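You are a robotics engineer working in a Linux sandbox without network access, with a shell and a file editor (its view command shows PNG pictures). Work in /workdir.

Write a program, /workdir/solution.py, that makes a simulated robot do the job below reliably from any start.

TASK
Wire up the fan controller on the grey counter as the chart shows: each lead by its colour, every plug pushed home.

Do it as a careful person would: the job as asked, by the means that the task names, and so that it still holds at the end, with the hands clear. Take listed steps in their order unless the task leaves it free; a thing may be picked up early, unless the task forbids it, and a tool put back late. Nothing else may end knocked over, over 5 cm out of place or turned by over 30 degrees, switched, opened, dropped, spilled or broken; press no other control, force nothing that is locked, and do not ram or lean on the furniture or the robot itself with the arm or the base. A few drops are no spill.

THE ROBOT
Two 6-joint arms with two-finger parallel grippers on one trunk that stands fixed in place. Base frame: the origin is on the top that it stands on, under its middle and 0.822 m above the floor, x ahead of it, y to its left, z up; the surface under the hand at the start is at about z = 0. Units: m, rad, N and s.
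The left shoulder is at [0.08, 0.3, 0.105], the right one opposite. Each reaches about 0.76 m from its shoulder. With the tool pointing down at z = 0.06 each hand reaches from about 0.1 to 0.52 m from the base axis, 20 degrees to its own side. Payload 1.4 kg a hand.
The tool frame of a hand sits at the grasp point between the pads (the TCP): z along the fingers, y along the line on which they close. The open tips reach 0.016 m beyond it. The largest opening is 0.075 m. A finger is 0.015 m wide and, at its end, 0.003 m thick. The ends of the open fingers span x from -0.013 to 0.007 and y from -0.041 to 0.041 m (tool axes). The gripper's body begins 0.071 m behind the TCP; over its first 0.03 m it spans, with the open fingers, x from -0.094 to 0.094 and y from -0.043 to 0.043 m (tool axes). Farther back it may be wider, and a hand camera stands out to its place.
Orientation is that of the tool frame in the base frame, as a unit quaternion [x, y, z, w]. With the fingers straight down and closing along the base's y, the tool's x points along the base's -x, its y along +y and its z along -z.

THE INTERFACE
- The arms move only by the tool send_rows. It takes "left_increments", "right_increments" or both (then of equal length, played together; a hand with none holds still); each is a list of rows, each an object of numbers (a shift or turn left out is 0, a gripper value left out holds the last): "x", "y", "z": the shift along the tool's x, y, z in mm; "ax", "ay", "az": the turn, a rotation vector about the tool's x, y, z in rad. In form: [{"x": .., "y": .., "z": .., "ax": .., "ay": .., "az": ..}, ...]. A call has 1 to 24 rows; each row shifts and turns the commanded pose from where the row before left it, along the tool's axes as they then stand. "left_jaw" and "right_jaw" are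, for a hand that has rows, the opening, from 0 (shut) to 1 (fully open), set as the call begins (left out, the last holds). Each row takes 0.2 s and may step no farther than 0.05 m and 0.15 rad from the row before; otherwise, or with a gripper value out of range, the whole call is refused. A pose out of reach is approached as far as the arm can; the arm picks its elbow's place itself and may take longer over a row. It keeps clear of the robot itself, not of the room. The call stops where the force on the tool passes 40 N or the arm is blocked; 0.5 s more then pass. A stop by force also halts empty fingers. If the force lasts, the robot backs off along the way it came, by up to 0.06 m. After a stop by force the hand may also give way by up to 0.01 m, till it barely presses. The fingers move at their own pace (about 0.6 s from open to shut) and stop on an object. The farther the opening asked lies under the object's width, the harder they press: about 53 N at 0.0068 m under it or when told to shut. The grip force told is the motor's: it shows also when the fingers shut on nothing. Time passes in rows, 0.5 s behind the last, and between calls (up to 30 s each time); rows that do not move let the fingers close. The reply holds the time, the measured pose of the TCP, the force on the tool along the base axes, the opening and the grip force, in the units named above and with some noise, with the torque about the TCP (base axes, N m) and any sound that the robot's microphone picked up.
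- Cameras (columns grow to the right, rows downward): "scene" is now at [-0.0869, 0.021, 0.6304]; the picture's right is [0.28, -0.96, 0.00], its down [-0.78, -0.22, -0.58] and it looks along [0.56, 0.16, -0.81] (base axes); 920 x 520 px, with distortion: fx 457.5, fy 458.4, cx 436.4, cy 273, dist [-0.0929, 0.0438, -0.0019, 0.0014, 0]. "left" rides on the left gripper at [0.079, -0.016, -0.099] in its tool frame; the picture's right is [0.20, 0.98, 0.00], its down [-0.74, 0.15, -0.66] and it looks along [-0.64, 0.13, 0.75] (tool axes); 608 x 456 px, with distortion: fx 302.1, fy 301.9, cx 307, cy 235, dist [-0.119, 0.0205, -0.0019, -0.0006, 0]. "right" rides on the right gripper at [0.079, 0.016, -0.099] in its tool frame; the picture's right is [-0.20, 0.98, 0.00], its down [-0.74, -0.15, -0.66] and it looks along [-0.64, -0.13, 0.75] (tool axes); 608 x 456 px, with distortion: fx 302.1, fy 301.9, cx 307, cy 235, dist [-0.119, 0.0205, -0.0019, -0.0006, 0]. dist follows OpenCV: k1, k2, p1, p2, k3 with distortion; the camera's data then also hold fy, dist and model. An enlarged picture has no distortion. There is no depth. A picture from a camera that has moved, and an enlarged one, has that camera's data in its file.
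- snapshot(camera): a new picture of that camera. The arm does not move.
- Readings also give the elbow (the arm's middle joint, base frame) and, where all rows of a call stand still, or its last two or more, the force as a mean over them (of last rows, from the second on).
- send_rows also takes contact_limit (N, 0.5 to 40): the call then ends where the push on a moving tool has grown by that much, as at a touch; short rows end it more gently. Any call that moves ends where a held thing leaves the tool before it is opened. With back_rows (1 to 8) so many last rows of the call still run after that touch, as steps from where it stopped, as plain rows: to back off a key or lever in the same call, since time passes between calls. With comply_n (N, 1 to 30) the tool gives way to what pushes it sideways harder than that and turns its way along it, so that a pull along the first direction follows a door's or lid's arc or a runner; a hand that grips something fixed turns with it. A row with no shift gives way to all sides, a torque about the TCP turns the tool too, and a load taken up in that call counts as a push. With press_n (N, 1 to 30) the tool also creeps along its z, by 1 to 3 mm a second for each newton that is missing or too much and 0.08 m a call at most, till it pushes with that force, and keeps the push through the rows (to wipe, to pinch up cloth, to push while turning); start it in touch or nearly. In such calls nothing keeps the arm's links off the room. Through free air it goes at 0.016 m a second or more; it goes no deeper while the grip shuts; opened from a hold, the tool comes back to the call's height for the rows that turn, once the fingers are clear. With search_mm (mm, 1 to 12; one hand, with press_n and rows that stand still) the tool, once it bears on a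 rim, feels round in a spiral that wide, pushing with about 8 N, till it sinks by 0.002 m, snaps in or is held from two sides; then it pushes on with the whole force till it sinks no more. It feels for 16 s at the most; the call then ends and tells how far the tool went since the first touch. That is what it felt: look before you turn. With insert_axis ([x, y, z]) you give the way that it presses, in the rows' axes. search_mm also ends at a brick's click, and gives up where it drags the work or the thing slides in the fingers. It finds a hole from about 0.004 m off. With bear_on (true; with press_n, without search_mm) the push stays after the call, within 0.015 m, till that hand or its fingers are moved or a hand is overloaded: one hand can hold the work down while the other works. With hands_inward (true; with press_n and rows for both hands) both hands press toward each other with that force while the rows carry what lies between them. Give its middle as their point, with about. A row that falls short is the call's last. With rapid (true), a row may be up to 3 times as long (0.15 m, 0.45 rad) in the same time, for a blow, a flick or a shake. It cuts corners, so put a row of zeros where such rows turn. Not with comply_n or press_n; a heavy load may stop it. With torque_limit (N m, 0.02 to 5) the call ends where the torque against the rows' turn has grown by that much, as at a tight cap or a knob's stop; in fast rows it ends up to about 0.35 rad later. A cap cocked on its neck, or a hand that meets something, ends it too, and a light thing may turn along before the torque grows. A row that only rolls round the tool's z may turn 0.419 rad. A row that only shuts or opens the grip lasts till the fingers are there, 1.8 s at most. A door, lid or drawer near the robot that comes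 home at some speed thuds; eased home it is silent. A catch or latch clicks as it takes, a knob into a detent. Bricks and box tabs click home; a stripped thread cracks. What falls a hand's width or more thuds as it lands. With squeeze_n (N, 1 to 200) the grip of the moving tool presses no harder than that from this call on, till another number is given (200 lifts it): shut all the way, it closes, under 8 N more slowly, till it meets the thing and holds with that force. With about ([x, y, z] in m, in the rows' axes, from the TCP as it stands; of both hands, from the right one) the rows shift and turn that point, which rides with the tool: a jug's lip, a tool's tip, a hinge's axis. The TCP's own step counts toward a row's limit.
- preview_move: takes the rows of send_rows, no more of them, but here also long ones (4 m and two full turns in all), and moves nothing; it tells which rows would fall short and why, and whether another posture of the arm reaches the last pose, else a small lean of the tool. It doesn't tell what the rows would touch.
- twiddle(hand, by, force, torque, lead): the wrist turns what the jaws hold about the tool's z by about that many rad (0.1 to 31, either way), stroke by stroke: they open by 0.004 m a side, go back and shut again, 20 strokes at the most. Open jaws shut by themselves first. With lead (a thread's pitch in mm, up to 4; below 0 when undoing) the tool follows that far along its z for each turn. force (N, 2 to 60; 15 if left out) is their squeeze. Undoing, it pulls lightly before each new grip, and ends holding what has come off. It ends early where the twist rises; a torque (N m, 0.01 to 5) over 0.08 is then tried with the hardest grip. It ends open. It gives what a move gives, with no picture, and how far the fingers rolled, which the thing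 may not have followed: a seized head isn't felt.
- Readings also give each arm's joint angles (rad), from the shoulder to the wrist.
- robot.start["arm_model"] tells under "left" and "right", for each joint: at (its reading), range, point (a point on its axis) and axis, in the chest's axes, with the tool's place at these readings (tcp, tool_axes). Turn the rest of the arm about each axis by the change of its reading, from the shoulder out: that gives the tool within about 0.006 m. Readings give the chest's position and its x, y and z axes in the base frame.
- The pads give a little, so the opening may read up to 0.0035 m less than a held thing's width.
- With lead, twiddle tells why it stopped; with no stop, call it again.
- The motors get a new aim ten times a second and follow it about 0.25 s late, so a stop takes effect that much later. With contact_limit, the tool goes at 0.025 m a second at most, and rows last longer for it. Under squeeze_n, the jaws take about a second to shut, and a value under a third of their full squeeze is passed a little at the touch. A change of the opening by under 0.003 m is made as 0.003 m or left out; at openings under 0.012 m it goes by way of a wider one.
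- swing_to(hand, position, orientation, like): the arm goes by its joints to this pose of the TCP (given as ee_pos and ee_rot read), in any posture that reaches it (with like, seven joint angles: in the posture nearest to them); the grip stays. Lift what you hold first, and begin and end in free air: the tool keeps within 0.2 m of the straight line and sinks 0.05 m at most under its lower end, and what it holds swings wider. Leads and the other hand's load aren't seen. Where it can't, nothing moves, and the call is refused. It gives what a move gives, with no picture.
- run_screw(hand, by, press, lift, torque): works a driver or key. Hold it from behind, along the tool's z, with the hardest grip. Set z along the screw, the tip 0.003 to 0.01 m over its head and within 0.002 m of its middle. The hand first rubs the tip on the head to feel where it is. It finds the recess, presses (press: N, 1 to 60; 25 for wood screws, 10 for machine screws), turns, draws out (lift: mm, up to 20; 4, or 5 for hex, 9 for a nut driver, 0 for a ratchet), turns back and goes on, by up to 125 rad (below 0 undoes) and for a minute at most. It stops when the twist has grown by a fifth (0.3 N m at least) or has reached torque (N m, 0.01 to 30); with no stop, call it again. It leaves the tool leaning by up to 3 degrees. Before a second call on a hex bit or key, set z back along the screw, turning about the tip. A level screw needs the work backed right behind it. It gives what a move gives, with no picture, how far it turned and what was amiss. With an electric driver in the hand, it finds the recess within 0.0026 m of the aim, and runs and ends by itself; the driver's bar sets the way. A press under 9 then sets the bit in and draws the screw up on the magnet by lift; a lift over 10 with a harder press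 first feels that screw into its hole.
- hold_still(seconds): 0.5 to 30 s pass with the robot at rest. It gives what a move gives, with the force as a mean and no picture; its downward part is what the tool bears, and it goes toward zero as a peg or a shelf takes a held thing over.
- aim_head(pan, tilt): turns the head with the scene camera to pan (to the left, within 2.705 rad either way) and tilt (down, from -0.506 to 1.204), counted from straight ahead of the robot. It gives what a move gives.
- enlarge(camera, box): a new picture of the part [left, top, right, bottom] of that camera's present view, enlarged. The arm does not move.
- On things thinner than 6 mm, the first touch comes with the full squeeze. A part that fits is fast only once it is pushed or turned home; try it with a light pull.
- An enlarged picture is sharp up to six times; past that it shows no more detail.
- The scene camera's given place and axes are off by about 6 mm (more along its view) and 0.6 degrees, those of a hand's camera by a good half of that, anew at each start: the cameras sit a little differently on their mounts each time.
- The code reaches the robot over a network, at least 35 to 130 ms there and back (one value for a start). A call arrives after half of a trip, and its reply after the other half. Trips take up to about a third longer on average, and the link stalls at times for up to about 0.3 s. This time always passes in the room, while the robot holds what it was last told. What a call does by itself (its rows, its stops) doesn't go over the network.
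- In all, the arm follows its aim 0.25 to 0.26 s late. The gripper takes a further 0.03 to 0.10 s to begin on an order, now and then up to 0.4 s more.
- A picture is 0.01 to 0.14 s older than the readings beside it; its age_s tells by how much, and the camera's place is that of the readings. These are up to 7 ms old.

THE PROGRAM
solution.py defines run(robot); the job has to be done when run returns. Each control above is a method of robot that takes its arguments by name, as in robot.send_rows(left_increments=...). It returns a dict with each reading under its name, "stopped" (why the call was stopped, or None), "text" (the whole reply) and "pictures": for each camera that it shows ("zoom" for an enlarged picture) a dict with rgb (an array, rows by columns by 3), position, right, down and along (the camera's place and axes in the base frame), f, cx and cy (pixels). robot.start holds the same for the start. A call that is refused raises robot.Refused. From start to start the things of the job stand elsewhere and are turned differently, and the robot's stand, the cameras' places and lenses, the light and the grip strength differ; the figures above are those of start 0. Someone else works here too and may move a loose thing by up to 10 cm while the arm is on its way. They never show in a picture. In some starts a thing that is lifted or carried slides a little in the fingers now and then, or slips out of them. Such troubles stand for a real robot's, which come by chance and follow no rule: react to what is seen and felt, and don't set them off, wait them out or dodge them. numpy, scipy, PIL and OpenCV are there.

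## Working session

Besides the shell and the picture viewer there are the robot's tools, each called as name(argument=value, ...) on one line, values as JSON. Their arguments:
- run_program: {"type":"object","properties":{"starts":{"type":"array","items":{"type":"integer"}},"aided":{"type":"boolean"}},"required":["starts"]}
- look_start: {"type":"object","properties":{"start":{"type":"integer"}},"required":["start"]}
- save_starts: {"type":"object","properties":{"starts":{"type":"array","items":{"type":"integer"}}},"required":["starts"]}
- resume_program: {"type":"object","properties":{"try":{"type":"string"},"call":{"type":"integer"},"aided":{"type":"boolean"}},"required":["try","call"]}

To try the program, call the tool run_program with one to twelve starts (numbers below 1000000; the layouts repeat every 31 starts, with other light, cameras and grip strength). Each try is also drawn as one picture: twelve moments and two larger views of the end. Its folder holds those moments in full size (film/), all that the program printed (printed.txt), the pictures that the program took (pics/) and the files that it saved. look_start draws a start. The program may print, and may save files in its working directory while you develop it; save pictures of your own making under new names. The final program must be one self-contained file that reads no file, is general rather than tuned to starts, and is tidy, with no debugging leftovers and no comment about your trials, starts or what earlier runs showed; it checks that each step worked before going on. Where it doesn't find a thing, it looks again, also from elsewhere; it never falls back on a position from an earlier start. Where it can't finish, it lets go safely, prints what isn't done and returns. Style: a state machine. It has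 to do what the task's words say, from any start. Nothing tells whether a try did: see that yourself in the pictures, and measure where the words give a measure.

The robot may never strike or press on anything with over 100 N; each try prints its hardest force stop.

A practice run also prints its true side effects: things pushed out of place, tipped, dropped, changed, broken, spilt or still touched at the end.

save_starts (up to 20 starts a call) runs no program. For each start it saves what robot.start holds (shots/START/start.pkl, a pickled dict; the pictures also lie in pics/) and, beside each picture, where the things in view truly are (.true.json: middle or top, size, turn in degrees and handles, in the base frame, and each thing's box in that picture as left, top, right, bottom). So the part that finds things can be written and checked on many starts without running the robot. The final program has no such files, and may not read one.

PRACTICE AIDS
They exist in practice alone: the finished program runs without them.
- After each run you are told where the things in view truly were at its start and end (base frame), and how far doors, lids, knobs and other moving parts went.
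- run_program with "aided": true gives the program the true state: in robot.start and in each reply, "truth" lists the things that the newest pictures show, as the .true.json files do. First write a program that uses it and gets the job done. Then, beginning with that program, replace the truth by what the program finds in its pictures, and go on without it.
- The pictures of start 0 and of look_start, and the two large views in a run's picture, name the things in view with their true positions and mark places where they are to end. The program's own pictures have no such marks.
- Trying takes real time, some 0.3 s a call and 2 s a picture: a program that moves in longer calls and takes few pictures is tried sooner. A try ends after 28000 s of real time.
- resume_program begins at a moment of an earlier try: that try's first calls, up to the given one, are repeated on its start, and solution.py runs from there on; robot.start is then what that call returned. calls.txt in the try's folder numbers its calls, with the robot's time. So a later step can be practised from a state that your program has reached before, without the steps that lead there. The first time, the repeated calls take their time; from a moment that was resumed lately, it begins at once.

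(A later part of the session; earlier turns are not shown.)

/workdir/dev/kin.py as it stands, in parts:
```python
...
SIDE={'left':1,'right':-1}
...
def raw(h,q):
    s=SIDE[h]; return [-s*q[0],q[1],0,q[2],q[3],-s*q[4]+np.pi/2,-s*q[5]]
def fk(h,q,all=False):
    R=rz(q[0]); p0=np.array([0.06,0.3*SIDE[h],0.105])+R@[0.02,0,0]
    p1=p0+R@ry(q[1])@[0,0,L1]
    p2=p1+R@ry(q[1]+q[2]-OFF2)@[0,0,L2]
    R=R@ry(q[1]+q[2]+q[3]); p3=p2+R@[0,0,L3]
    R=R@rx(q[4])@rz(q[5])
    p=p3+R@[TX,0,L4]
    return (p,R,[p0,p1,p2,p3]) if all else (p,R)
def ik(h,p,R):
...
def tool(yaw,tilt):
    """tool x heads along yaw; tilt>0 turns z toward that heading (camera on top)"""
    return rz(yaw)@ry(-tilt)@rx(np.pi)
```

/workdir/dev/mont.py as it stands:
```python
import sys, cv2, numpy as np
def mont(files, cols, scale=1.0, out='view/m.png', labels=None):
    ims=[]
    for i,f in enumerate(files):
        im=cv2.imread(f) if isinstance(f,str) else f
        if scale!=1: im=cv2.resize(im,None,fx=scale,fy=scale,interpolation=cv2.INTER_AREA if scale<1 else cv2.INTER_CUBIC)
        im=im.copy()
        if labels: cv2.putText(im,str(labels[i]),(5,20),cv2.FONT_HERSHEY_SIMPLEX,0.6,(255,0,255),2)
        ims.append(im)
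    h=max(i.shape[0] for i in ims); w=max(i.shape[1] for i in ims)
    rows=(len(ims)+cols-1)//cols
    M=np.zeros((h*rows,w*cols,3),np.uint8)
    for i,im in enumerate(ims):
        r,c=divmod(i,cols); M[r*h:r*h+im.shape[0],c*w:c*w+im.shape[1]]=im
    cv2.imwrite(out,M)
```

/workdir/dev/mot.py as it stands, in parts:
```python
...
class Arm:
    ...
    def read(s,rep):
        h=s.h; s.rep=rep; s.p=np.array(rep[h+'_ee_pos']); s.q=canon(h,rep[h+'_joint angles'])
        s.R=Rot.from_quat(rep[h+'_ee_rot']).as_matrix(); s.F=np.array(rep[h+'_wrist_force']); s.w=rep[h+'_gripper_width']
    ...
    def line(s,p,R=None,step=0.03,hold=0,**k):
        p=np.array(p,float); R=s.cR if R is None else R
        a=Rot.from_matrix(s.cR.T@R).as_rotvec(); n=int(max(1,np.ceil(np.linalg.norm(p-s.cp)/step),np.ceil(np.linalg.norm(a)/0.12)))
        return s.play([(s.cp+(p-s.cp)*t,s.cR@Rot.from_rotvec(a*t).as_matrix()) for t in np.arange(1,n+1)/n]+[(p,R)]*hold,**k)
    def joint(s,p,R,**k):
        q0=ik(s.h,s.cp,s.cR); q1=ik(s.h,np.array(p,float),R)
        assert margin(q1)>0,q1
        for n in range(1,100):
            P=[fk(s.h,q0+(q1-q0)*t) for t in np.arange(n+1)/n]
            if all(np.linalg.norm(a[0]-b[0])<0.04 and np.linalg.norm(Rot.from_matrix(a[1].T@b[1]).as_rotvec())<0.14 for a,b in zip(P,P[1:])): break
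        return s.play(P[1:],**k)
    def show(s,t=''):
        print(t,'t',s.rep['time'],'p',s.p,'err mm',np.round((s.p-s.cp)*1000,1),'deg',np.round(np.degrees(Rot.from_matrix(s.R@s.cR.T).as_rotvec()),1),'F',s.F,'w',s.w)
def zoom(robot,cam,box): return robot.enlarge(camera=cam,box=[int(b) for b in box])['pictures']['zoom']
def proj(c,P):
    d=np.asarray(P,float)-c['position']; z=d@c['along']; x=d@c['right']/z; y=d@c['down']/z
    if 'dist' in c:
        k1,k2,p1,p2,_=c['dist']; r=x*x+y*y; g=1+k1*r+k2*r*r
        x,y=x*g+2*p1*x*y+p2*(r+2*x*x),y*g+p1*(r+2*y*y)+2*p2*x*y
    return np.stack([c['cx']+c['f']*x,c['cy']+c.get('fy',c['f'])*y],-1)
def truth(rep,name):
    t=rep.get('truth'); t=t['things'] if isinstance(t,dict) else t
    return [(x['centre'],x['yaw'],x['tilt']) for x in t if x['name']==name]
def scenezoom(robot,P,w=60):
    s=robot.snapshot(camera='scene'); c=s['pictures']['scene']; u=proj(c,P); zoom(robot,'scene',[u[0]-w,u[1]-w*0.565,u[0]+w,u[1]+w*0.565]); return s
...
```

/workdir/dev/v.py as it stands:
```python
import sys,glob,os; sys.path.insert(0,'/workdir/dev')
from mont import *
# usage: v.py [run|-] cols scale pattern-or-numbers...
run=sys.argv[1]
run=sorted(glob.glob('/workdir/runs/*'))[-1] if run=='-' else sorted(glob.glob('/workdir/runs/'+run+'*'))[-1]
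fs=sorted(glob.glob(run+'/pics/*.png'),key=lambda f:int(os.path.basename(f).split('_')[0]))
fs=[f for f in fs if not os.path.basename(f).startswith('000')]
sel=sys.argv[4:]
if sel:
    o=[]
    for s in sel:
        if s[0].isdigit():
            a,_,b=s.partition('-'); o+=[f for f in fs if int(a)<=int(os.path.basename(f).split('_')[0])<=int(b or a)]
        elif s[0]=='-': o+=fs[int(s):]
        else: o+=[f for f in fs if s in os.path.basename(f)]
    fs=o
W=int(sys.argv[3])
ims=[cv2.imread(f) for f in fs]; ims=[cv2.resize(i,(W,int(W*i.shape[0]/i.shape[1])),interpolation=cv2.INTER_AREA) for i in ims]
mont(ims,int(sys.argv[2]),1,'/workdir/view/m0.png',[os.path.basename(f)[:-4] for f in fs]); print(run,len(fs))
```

resume_program(try="010_start0", call=9, aided=true)

```text
start 0: the program ran to its end; ended at 33 s after 21 calls; force stops 0; side effects: yellow lead b is still touched; picture: runs/012_start0/film.png
truly, at the start (base frame, m): yellow lead middle [0.345, 0.491, 0.002]; yellow plug middle [0.366, 0.359, 0.006], turned -162.0 degrees; yellow plug middle [0.408, 0.373, 0.006], turned 18.0 degrees; green lead middle [0.235, -0.189, 0.002]; green plug middle [0.204, -0.059, 0.006], turned -176.0 degrees; green plug middle [0.248, -0.056, 0.006], turned 4.0 degrees; white lead middle [0.417, -0.247, 0.002]; white plug middle [0.403, -0.115, 0.006], turned 176.0 degrees; white plug middle [0.447, -0.118, 0.006], turned -4.0 degrees; blue lead middle [0.207, 0.465, 0.002]; blue plug middle [0.186, 0.335, 0.006], turned -180.0 degrees; blue plug middle [0.23, 0.336, 0.006], turned -180.0 degrees; red lead middle [0.262, 0.169, 0.002]; red plug middle [0.234, 0.041, 0.006], turned 178.0 degrees; red plug middle [0.278, 0.039, 0.006], turned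 143.0 degrees; orange lead middle [0.355, -0.226, 0.002]
truly, at the end (base frame, m): yellow lead middle [0.457, 0.267, 0.065]; yellow plug middle [0.345, 0.346, 0.006], turned 80.0 degrees; yellow plug middle [0.338, 0.231, 0.081], turned 177.0 degrees; green lead middle [0.235, -0.189, 0.002]; green plug middle [0.204, -0.059, 0.006], turned -176.0 degrees; green plug middle [0.248, -0.056, 0.006], turned 4.0 degrees; white lead middle [0.417, -0.247, 0.002]; white plug middle [0.403, -0.115, 0.006], turned 176.0 degrees; white plug middle [0.447, -0.118, 0.006], turned -4.0 degrees; blue lead middle [0.207, 0.465, 0.002]; blue plug middle [0.186, 0.335, 0.006], turned -180.0 degrees; blue plug middle [0.23, 0.336, 0.006], turned -180.0 degrees; red lead middle [0.262, 0.169, 0.002]; red plug middle [0.234, 0.041, 0.006], turned 178.0 degrees; red plug middle [0.278, 0.039, 0.006], turned 143.0 degrees; orange lead middle [0.355, -0.226, 0.002]
 t 21.9 p [0.4205 0.3379 0.0446] err mm [-0.1 -0.1 -0.1] deg [-0.1  0.2  0.1] F [ 0.7  0.1 -0.4] w 0.0113
8.6
 t 22.9 p [0.4198 0.3382 0.0437] err mm [3.2 0.2 5. ] deg [ 0.1 -0.9  0.1] F [0.7 0.  4.2] w 0.0113
([0.43, 0.338, 0.026], 178.0, 6)
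 t 23.9 p [0.4171 0.339  0.0434] err mm [5.5 1.  6.7] deg [ 0.2 -1.5  0.2] F [ 1.1 -0.2  3.7] w 0.0113
([0.427, 0.338, 0.026], 178.0, 5)
 t 24.9 p [0.4124 0.3391 0.0434] err mm [5.8 1.1 6.7] deg [ 0.2 -1.6  0.4] F [ 3.2 -0.6  1.8] w 0.0113
([0.423, 0.338, 0.026], 178.0, 5)
 t 26.0 p [0.4071 0.3391 0.0435] err mm [5.5 1.1 6.8] deg [ 0.2 -1.6  0.4] F [ 2.5 -0.6  1.1] w 0.0113
([0.418, 0.339, 0.026], 179.0, 5)
 t 27.0 p [0.4023 0.3389 0.0436] err mm [5.7 0.9 6.9] deg [ 0.2 -1.6  0.5] F [1.6 0.2 0.8] w 0.0113
([0.413, 0.338, 0.026], 179.0, 5)
 t 28.0 p [0.3973 0.3397 0.0438] err mm [5.7 1.7 7.1] deg [ 0.1 -1.4  0.6] F [1.9 0.  0.8] w 0.0113
([0.408, 0.339, 0.026], 179.0, 5)
 t 29.0 p [0.3916 0.3393 0.0438] err mm [5.  1.3 7.1] deg [ 0.1 -1.4  0.6] F [ 1.8 -0.1  0.7] w 0.0113
([0.402, 0.339, 0.026], 179.0, 5)
 t 30.4 p [0.3911 0.3385 0.0438] err mm [4.5 0.5 7.1] deg [ 0.2 -1.4  0.4] F [1.4 1.  1.8] w 0.0106
53.5
 t 31.6 p [0.3898 0.3384 0.1091] err mm [3.2 0.4 2.4] deg [ 0.2 -0.9  0.5] F [ 0.2  0.  -0.6] w 0.0106
 t 33.1 p [0.3374 0.2276 0.1011] err mm [ 2.4 -2.4  1.1] deg [-0.9 -0.5 -1.1] F [-0.7 -0.3 -0.1] w 0.0106
[([0.345, 0.346, 0.006], 78.0, 87), ([0.339, 0.231, 0.082], 177.0, 33)]
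```

```bash
cd /workdir; python3 dev/v.py - 2 608 -4; tail -1 runs/012*/calls.txt
```

```text
/workdir/runs/012_start0 4
30 33.3 s snapshot
```

View /workdir/view/m0.png

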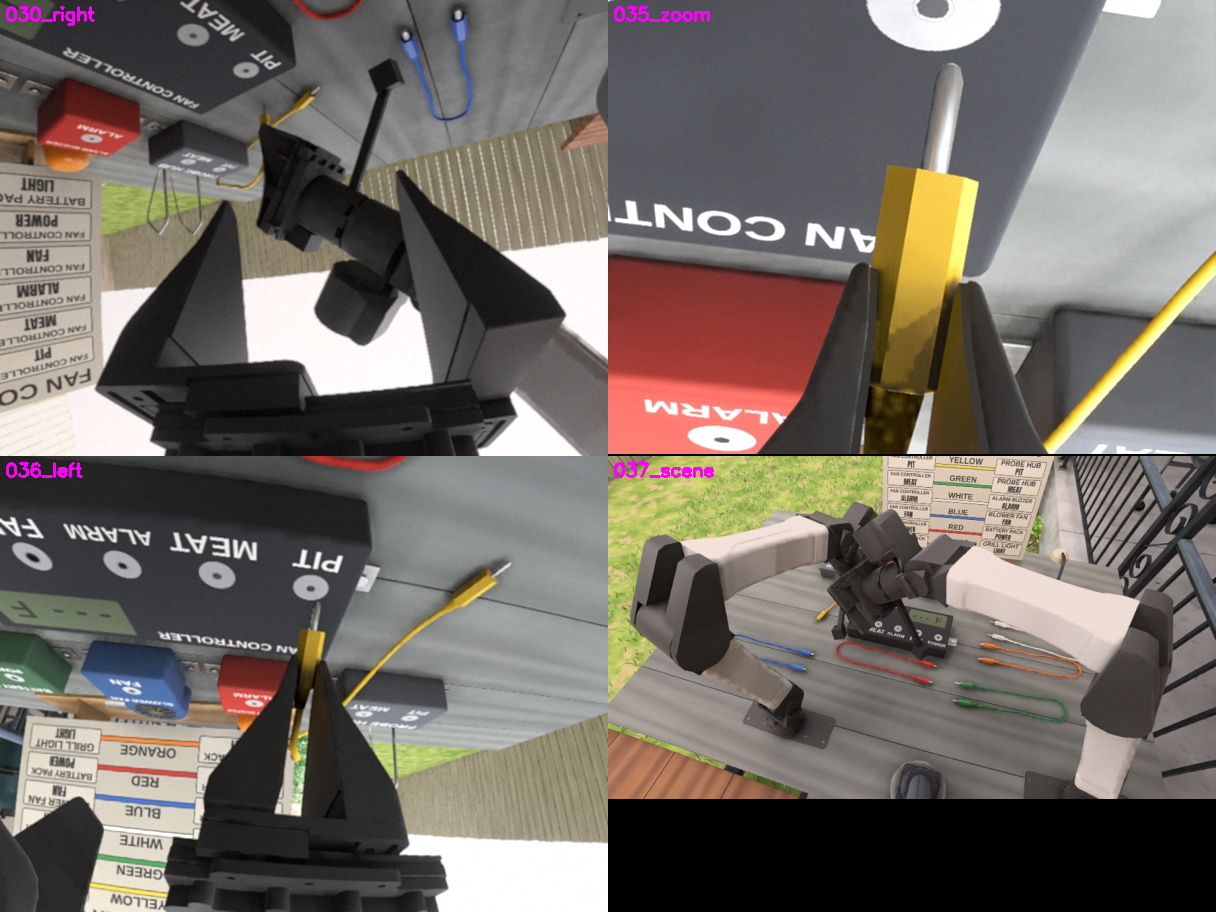

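```bash
cd /workdir; cat > solution.py <<'EOF'
import sys; sys.path.insert(0,'/workdir/dev')
from mot import *
def run(robot):
    L=Arm(robot,'left')
    L.line(L.cp,squeeze_n=2,jaw=0,hold=3); L.show(); print(L.rep['left_grip_force'])
    for d in [[-0.005,0,-0.008],[-0.005,0,-0.004],[-0.005,0,0],[-0.005,0,0],[-0.005,0,0],[-0.005,0,0]]:
        L.line(L.cp+d,step=0.004); L.show()
        print(truth(robot.snapshot(camera='right'),'yellow plug')[-1],L.rep['left_grip_force'])
    L.line(L.cp,squeeze_n=200,jaw=0,hold=3); L.show(); print(L.rep['left_grip_force'])
    L.line(L.cp+[0,0,0.07]); L.show()
    R=Arm(robot,'right'); R.joint([0.25,-0.2,0.17],tool(np.pi,0))
    L.joint([0.335,0.23,0.1],tool(np.pi,-np.radians(25))); L.show()
    print(truth(robot.enlarge(camera='left',box=[227,130,387,250]),'yellow plug'))
EOF
```

```text
(no output)
```

resume_program(try="010_start0", call=9, aided=true)

```text
start 0: the program ran to its end; ended at 36 s after 18 calls; force stops 0; side effects: yellow lead b is still touched; picture: runs/013_start0/film.png
truly, at the start (base frame, m): yellow lead middle [0.345, 0.491, 0.002]; yellow plug middle [0.366, 0.359, 0.006], turned -162.0 degrees; yellow plug middle [0.408, 0.373, 0.006], turned 18.0 degrees; green lead middle [0.235, -0.189, 0.002]; green plug middle [0.204, -0.059, 0.006], turned -176.0 degrees; green plug middle [0.248, -0.056, 0.006], turned 4.0 degrees; white lead middle [0.417, -0.247, 0.002]; white plug middle [0.403, -0.115, 0.006], turned 176.0 degrees; white plug middle [0.447, -0.118, 0.006], turned -4.0 degrees; blue lead middle [0.207, 0.465, 0.002]; blue plug middle [0.186, 0.335, 0.006], turned -180.0 degrees; blue plug middle [0.23, 0.336, 0.006], turned -180.0 degrees; red lead middle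 [0.262, 0.169, 0.002]; red plug middle [0.234, 0.041, 0.006], turned 178.0 degrees; red plug middle [0.278, 0.039, 0.006], turned 143.0 degrees; orange lead middle [0.355, -0.226, 0.002]
truly, at the end (base frame, m): yellow lead middle [0.445, 0.255, 0.063]; yellow plug middle [0.347, 0.351, 0.006], turned 56.0 degrees; yellow plug middle [0.347, 0.229, 0.081], turned 174.0 degrees; green lead middle [0.235, -0.189, 0.002]; green plug middle [0.204, -0.059, 0.006], turned -176.0 degrees; green plug middle [0.248, -0.056, 0.006], turned 4.0 degrees; white lead middle [0.417, -0.247, 0.002]; white plug middle [0.403, -0.115, 0.006], turned 176.0 degrees; white plug middle [0.447, -0.118, 0.006], turned -4.0 degrees; blue lead middle [0.207, 0.465, 0.002]; blue plug middle [0.186, 0.335, 0.006], turned -180.0 degrees; blue plug middle [0.23, 0.336, 0.006], turned -180.0 degrees; red lead middle [0.262, 0.169, 0.002]; red plug middle [0.234, 0.041, 0.006], turned 178.0 degrees; red plug middle [0.278, 0.039, 0.006], turned 143.0 degrees; orange lead middle [0.355, -0.226, 0.002]
 t 21.9 p [0.4205 0.3379 0.0446] err mm [-0.1 -0.1 -0.1] deg [-0.1  0.2  0.1] F [ 0.7  0.1 -0.4] w 0.0115
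5.4
 t 23.1 p [0.4201 0.3392 0.0432] err mm [4.5 1.2 6.5] deg [ 0.3 -1.3  0.3] F [0.8 0.  4.4] w 0.0116
([0.43, 0.338, 0.026], 178.0, 7) 6.1
 t 24.1 p [0.4186 0.3395 0.0429] err mm [ 8.   1.5 10.2] deg [ 0.3 -2.5  0.2] F [ 1.4 -0.5  4.3] w 0.0115
([0.429, 0.338, 0.026], 178.0, 5) 5.4
 t 25.7 p [0.4136 0.3388 0.0428] err mm [ 8.   0.8 10.1] deg [ 0.3 -2.6  0.2] F [ 2.5 -0.2  2.7] w 0.0116
([0.426, 0.338, 0.026], 179.0, 3) 4.8
 t 26.7 p [0.4092 0.339  0.0423] err mm [8.6 1.  9.6] deg [ 0.3 -2.6  0.4] F [ 1.7 -0.9  1.5] w 0.0116
([0.423, 0.338, 0.026], 179.0, 9) 5.1
 t 27.7 p [0.4026 0.3389 0.0411] err mm [7.  0.9 8.4] deg [ 0.2 -2.1  0.4] F [ 0.7 -0.1  0.6] w 0.0116
([0.418, 0.338, 0.025], 177.0, 19) 5.3
 t 28.9 p [0.3956 0.3391 0.0392] err mm [5.  1.1 6.5] deg [ 0.1 -1.5  0.4] F [ 1.6 -0.2  0.9] w 0.0116
([0.413, 0.338, 0.023], 176.0, 27) 4.7
 t 30.3 p [0.3955 0.3392 0.039 ] err mm [4.9 1.2 6.3] deg [ 0.1 -1.4  0.3] F [ 0.6 -0.4  1. ] w 0.0106
52.8
 t 31.5 p [0.3938 0.3383 0.1047] err mm [3.2 0.3 2. ] deg [ 0.1 -0.9  0.4] F [ 0.7 -0.3 -0.3] w 0.0106
 t 35.8 p [0.3411 0.2258 0.102 ] err mm [ 6.1 -4.2  2. ] deg [-1.3 -1.3 -1.5] F [-1.1  0.6 -0.3] w 0.0106
[([0.347, 0.351, 0.006], 56.0, 90), ([0.348, 0.228, 0.081], 174.0, 2)]
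```

```bash
cd /workdir
tail -1 runs/013*/calls.txt; cat > solution.py <<'EOF'
import sys; sys.path.insert(0,'/workdir/dev')
from mot import *
def run(robot):
    L=Arm(robot,'left'); L.cp=np.array([0.335,0.23,0.1]); L.cR=tool(np.pi,-np.radians(25))
    L.line(L.cp+[-0.005,0.0,-0.01],hold=2); L.show()
    for i in range(3):
        t=truth(robot.enlarge(camera='left',box=[227,130,387,250]),'yellow plug')[-1]; print(t)
        d=np.array([0.338,0.2295,0.069])-t[0]
        if i<2: L.line(L.cp+d,hold=1); L.show()
    L.line(L.cp-[0,0,0.012],step=0.002,contact_limit=3); L.show()
    print(truth(robot.enlarge(camera='left',box=[227,130,387,250]),'yellow plug')[-1])
    ax=[float(v) for v in L.R.T@[0,0,-1]]
    L.line(L.cp,hold=8,press_n=20,search_mm=4,insert_axis=ax); L.show()
    print(truth(robot.enlarge(camera='left',box=[227,130,387,250]),'yellow plug')[-1])
EOF
```

```text
27 35.9 s enlarge
```

resume_program(try="013_start0", call=27, aided=true)

```text
start 0: the program ran to its end; ended at 58 s after 10 calls; force stops 0; side effects: yellow lead b is still touched; picture: runs/014_start0/film.png
truly, at the start (base frame, m): yellow lead middle [0.345, 0.491, 0.002]; yellow plug middle [0.366, 0.359, 0.006], turned -162.0 degrees; yellow plug middle [0.408, 0.373, 0.006], turned 18.0 degrees; green lead middle [0.235, -0.189, 0.002]; green plug middle [0.204, -0.059, 0.006], turned -176.0 degrees; green plug middle [0.248, -0.056, 0.006], turned 4.0 degrees; white lead middle [0.417, -0.247, 0.002]; white plug middle [0.403, -0.115, 0.006], turned 176.0 degrees; white plug middle [0.447, -0.118, 0.006], turned -4.0 degrees; blue lead middle [0.207, 0.465, 0.002]; blue plug middle [0.186, 0.335, 0.006], turned -180.0 degrees; blue plug middle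 [0.23, 0.336, 0.006], turned -180.0 degrees; red lead middle [0.262, 0.169, 0.002]; red plug middle [0.234, 0.041, 0.006], turned 178.0 degrees; red plug middle [0.278, 0.039, 0.006], turned 143.0 degrees; orange lead middle [0.355, -0.226, 0.002]
truly, at the end (base frame, m): yellow lead middle [0.441, 0.253, 0.055]; yellow plug middle [0.345, 0.349, 0.006], turned 56.0 degrees; yellow plug middle [0.338, 0.23, 0.056], turned 174.0 degrees; green lead middle [0.235, -0.189, 0.002]; green plug middle [0.204, -0.059, 0.006], turned -176.0 degrees; green plug middle [0.248, -0.056, 0.006], turned 4.0 degrees; white lead middle [0.417, -0.247, 0.002]; white plug middle [0.403, -0.115, 0.006], turned 176.0 degrees; white plug middle [0.447, -0.118, 0.006], turned -4.0 degrees; blue lead middle [0.207, 0.465, 0.002]; blue plug middle [0.186, 0.335, 0.006], turned -180.0 degrees; blue plug middle [0.23, 0.336, 0.006], turned -180.0 degrees; red lead middle [0.262, 0.169, 0.002]; red plug middle [0.234, 0.041, 0.006], turned 178.0 degrees; red plug middle [0.278, 0.039, 0.006], turned 143.0 degrees; orange lead middle [0.355, -0.226, 0.002]
 t 37.0 p [0.3267 0.2294 0.0897] err mm [-3.3 -0.6 -0.3] deg [-0.3  1.2 -0.5] F [ 0.6  0.9 -0.3] w 0.0106
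([0.336, 0.233, 0.069], 175.0, 3)
 t 38.1 p [0.3273 0.226  0.0895] err mm [-4.7 -0.5 -0.5] deg [-0.3  1.2 -0.5] F [-0.6  0.1  0. ] w 0.0106
([0.337, 0.23, 0.069], 175.0, 3)
 t 39.2 p [0.3278 0.2259 0.0893] err mm [-5.2 -0.1 -0.7] deg [-0.3  1.2 -0.5] F [-0.6  0.5 -1.2] w 0.0106
([0.337, 0.23, 0.068], 175.0, 3)
   ! ["stopped in row 6 (left hand): the force on the tool changed by as much as was asked; the commanded pose now lies on the row's line, as far along as the tool got"]
 t 41.0 p [0.3285 0.2253 0.0832] err mm [0. 0. 0.] deg [0. 0. 0.] F [-2.1 -0.1  0.3] w 0.0106
([0.338, 0.229, 0.062], 174.0, 3)
   ! ['the left tool went since the first touch: [-0.0004, 0.0018, -0.0043]']
 t 58.3 p [0.3281 0.2289 0.0764] err mm [-0.4  3.6 -6.8] deg [-1.5 -1.   0.3] F [-4.5 -1.6 10.7] w 0.0106
([0.338, 0.23, 0.056], 174.0, 1)
```

```bash
cd /workdir; python3 dev/v.py - 3 500 -6; tail -1 runs/014*/calls.txt
```

```text
/workdir/runs/014_start0 6
37 58.3 s enlarge
```

View /workdir/view/m0.png

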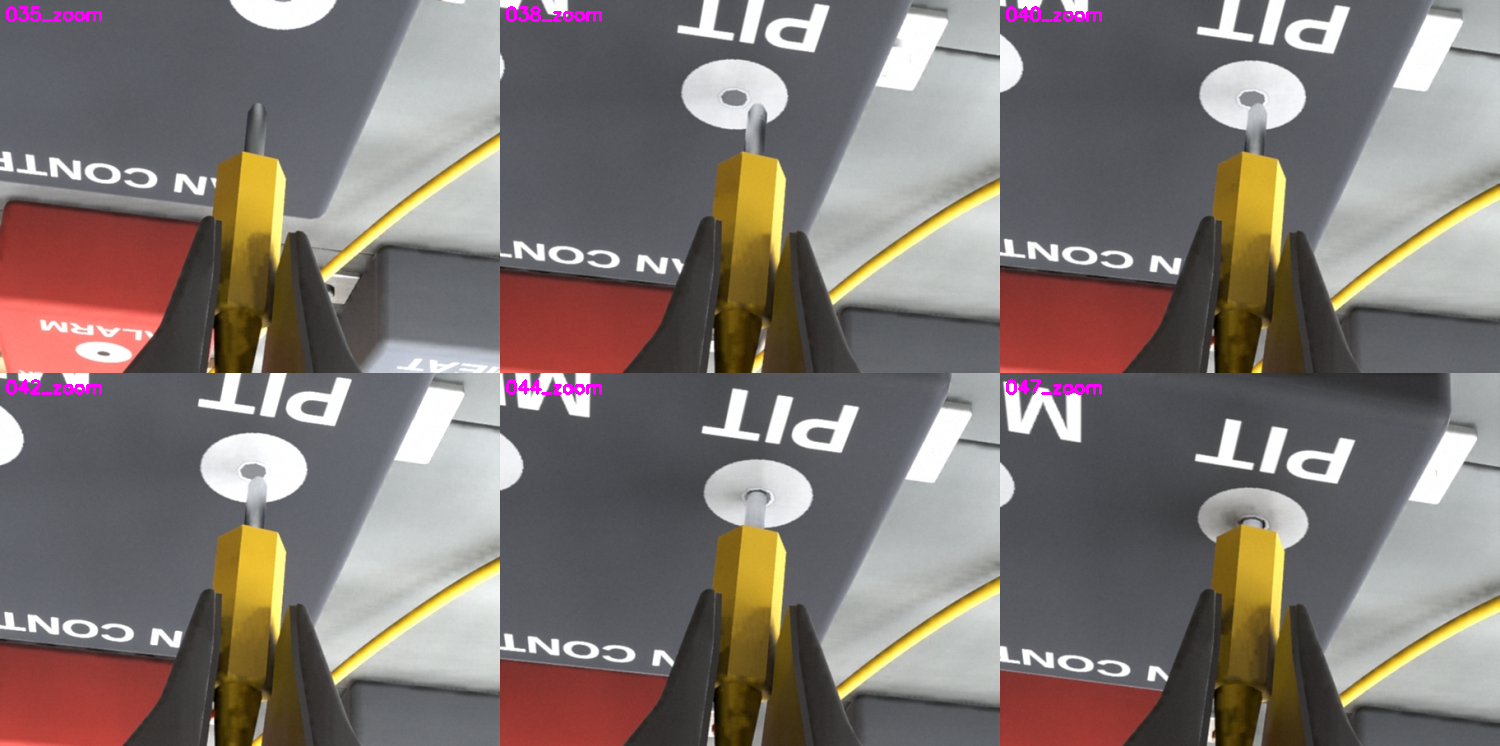

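```bash
cd /workdir; cat > solution.py <<'EOF'
import sys; sys.path.insert(0,'/workdir/dev')
from mot import *
def run(robot):
    L=Arm(robot,'left')
    for i in range(10):
        L.line(L.cp-[0,0,0.0025]); L.show()
        print(truth(robot.enlarge(camera='left',box=[257,150,357,225]),'yellow plug')[-1])
        if L.F[2]>30: break
    print(L.rep['text'][-200:])
    L.line(L.p); L.show()
    for i in range(3): L.line(L.cp+[0,0,0.002]); L.show()
    L.line(L.p,jaw=0.4,hold=3); L.show()
    L.line(L.cp+[-0.04,0,0.03]); L.line(L.cp+[-0.04,0,0.08]); L.joint([0.2,0.5,0.15],tool(np.pi,0))
    print(truth(scenezoom(robot,[0.42,0.28,0.05],130),'yellow plug'))
EOF
```

```text
(no output)
```

resume_program(try="014_start0", call=37, aided=true)

```text
start 0: the program ran to its end; ended at 73 s after 24 calls; force stops 0; side effects: none; picture: runs/015_start0/film.png
truly, at the start (base frame, m): yellow lead middle [0.345, 0.491, 0.002]; yellow plug middle [0.366, 0.359, 0.006], turned -162.0 degrees; yellow plug middle [0.408, 0.373, 0.006], turned 18.0 degrees; green lead middle [0.235, -0.189, 0.002]; green plug middle [0.204, -0.059, 0.006], turned -176.0 degrees; green plug middle [0.248, -0.056, 0.006], turned 4.0 degrees; white lead middle [0.417, -0.247, 0.002]; white plug middle [0.403, -0.115, 0.006], turned 176.0 degrees; white plug middle [0.447, -0.118, 0.006], turned -4.0 degrees; blue lead middle [0.207, 0.465, 0.002]; blue plug middle [0.186, 0.335, 0.006], turned -180.0 degrees; blue plug middle [0.23, 0.336, 0.006], turned -180.0 degrees; red lead middle [0.262, 0.169, 0.002]; red plug middle [0.234, 0.041, 0.006], turned 178.0 degrees; red plug middle [0.278, 0.039, 0.006], turned 143.0 degrees; orange lead middle [0.355, -0.226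, 0.002]
truly, at the end (base frame, m): yellow lead middle [0.441, 0.253, 0.053]; yellow plug middle [0.345, 0.349, 0.006], turned 56.0 degrees; yellow plug middle [0.337, 0.23, 0.052], turned 172.0 degrees; green lead middle [0.235, -0.189, 0.002]; green plug middle [0.204, -0.059, 0.006], turned -176.0 degrees; green plug middle [0.248, -0.056, 0.006], turned 4.0 degrees; white lead middle [0.417, -0.247, 0.002]; white plug middle [0.403, -0.115, 0.006], turned 176.0 degrees; white plug middle [0.447, -0.118, 0.006], turned -4.0 degrees; blue lead middle [0.207, 0.465, 0.002]; blue plug middle [0.186, 0.335, 0.006], turned -180.0 degrees; blue plug middle [0.23, 0.336, 0.006], turned -180.0 degrees; red lead middle [0.262, 0.169, 0.002]; red plug middle [0.234, 0.041, 0.006], turned 178.0 degrees; red plug middle [0.278, 0.039, 0.006], turned 143.0 degrees; orange lead middle [0.355, -0.226, 0.002]
 t 59.1 p [0.3281 0.2289 0.0758] err mm [-0.2 -0.1  2. ] deg [ 0.  -0.  -0.1] F [-3.6 -1.5 14.6] w 0.0106
([0.338, 0.23, 0.056], 174.0, 1)
   ! ['heard: snap']
 t 59.9 p [0.3283 0.229  0.0723] err mm [0. 0. 1.] deg [-0.   0.2 -0. ] F [-1.5 -1.7  9.4] w 0.0106
([0.338, 0.23, 0.052], 174.0, 2)
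 t 60.7 p [0.328  0.2288 0.0715] err mm [-0.3 -0.2  2.7] deg [-0.1 -0.  -0.1] F [-5.   0.  18.1] w 0.0106
([0.338, 0.23, 0.052], 174.0, 2)
 t 61.6 p [0.3274 0.229  0.0694] err mm [-0.9  0.   3.1] deg [-0.1 -0.  -0.1] F [-4.7 -0.3 20.6] w 0.0106
([0.338, 0.23, 0.052], 174.0, 2)
 t 62.4 p [0.3276 0.2292 0.0682] err mm [-0.7  0.2  4.4] deg [-0.1 -0.  -0.1] F [-7.2 -1.  26. ] w 0.0106
([0.338, 0.23, 0.052], 174.0, 2)
 t 63.2 p [0.3261 0.2296 0.0662] err mm [-2.2  0.6  4.9] deg [-0.   0.2 -0. ] F [-8.3 -1.8 28.5] w 0.0106
([0.338, 0.23, 0.052], 174.0, 2)
 t 64.0 p [0.3268 0.2298 0.0654] err mm [-1.5  0.8  6.6] deg [-0.1 -0.  -0.1] F [-10.5  -1.5  34.6] w 0.0106
([0.338, 0.23, 0.052], 174.0, 4)
s allow a turn about the tool's z of: [2.443, -1.92]
chest position: [-0.0002, -0.0, 0.105]
chest axes: [[1.0, 0.0, 0.0004], [0.0, 1.0, 0.0003], [-0.0004, -0.0003, 1.0]]
head pan, tilt: [0.279, 0.951]
 t 64.9 p [0.329  0.229  0.0688] err mm [ 2.2 -0.8  3.4] deg [-0.3 -0.7 -0.1] F [-5.8 -1.3 19.2] w 0.0106
 t 65.6 p [0.3292 0.2291 0.0701] err mm [ 2.4 -0.7  2.7] deg [-0.3 -0.8 -0.1] F [-5.6 -0.3 16.6] w 0.0106
 t 66.4 p [0.3294 0.2289 0.0714] err mm [ 2.6 -0.9  2. ] deg [-0.3 -0.8 -0.1] F [-4.6 -1.  13.4] w 0.0106
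 t 67.2 p [0.3296 0.2289 0.0719] err mm [ 2.8 -0.9  0.5] deg [-0.3 -0.7 -0.1] F [-2.5 -2.2  9.2] w 0.0106
 t 68.5 p [0.3268 0.2314 0.0681] err mm [-2.8  2.5 -3.8] deg [0.6 0.7 0. ] F [-1.6 -0.3 -1.1] w 0.0296
[([0.345, 0.349, 0.006], 56.0, 90), ([0.337, 0.23, 0.052], 172.0, 1)]
```

```bash
cd /workdir; python3 dev/v.py - 2 700 -4; tail -1 runs/015*/calls.txt; head -8 runs/015*/printed.txt
```

```text
/workdir/runs/015_start0 4
61 73.0 s enlarge
 t 59.1 p [0.3281 0.2289 0.0758] err mm [-0.2 -0.1  2. ] deg [ 0.  -0.  -0.1] F [-3.6 -1.5 14.6] w 0.0106
([0.338, 0.23, 0.056], 174.0, 1)
   ! ['heard: snap']
 t 59.9 p [0.3283 0.229  0.0723] err mm [0. 0. 1.] deg [-0.   0.2 -0. ] F [-1.5 -1.7  9.4] w 0.0106
([0.338, 0.23, 0.052], 174.0, 2)
 t 60.7 p [0.328  0.2288 0.0715] err mm [-0.3 -0.2  2.7] deg [-0.1 -0.  -0.1] F [-5.   0.  18.1] w 0.0106
([0.338, 0.23, 0.052], 174.0, 2)
 t 61.6 p [0.3274 0.229  0.0694] err mm [-0.9  0.   3.1] deg [-0.1 -0.  -0.1] F [-4.7 -0.3 20.6] w 0.0106
```

View /workdir/view/m0.png

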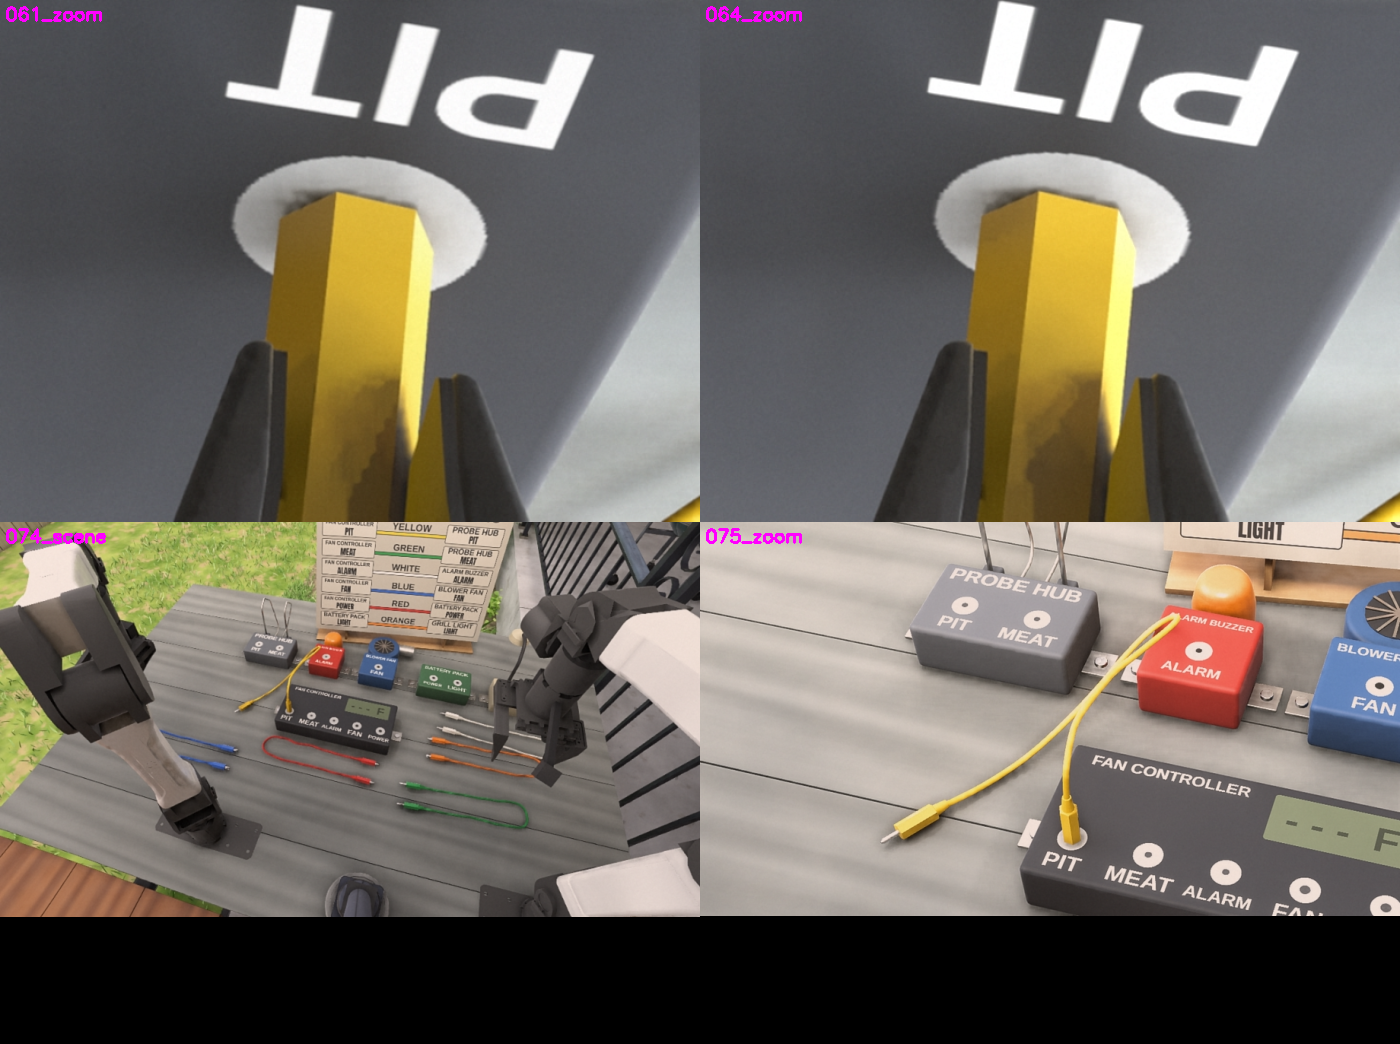

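```bash
cd /workdir
cat > solution.py <<'EOF'
import sys; sys.path.insert(0,'/workdir/dev')
from mot import *
import pickle
def run(robot):
    L=Arm(robot,'left'); R=Arm(robot,'right')
    L.line(L.cp+[-0.02,0,0.02])
    L.joint(*fk('left',np.array([1.75,-0.2,1.9,1.0,0,0]))); R.joint(*fk('right',np.array([-0.2,-0.2,1.9,1.0,0,0])))
    robot.aim_head(pan=0.28,tilt=0.98)
    s=robot.snapshot(camera='scene'); c=s['pictures']['scene']
    U=proj(c,[[0.05,0.62,0],[0.6,0.62,0.04],[0.6,-0.36,0.04],[0.05,-0.25,0]]); lo=np.maximum(U.min(0),0); hi=np.minimum(U.max(0),[920,520])
    T=[]
    for i in range(2):
        for j in range(2):
            w=(hi-lo)/2; a=lo+w*[i,j]; r=robot.enlarge(camera='scene',box=[int(a[0]),int(a[1]),int(a[0]+w[0]+2),int(min(520,a[1]+w[1]+2))]); T+=r['truth']['things'] if isinstance(r['truth'],dict) else r['truth']
    pickle.dump(T,open('truth.pkl','wb'))
    for A,P in ((L,[0.2,0.2,0.07]),(R,[0.22,-0.16,0.07])):
        A.joint(P,tool(np.pi-0.6*SIDE[A.h],0),jaw=1)
        robot.snapshot(camera=A.h); zoom(robot,A.h,[187,130,427,310])
    r=robot.preview_move(left_increments=[{'x':1}]); print(r['text'])
    t=r=robot.swing_to(hand='left',position=list(map(float,L.cp)),orientation=list(map(float,Rot.from_matrix(L.cR).as_quat())),like=raw('left',ik('left',L.cp,L.cR)))
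    t0=R.rep['time']; L.read(r); L.show(str(t0))
EOF
```

```text
(no output)
```

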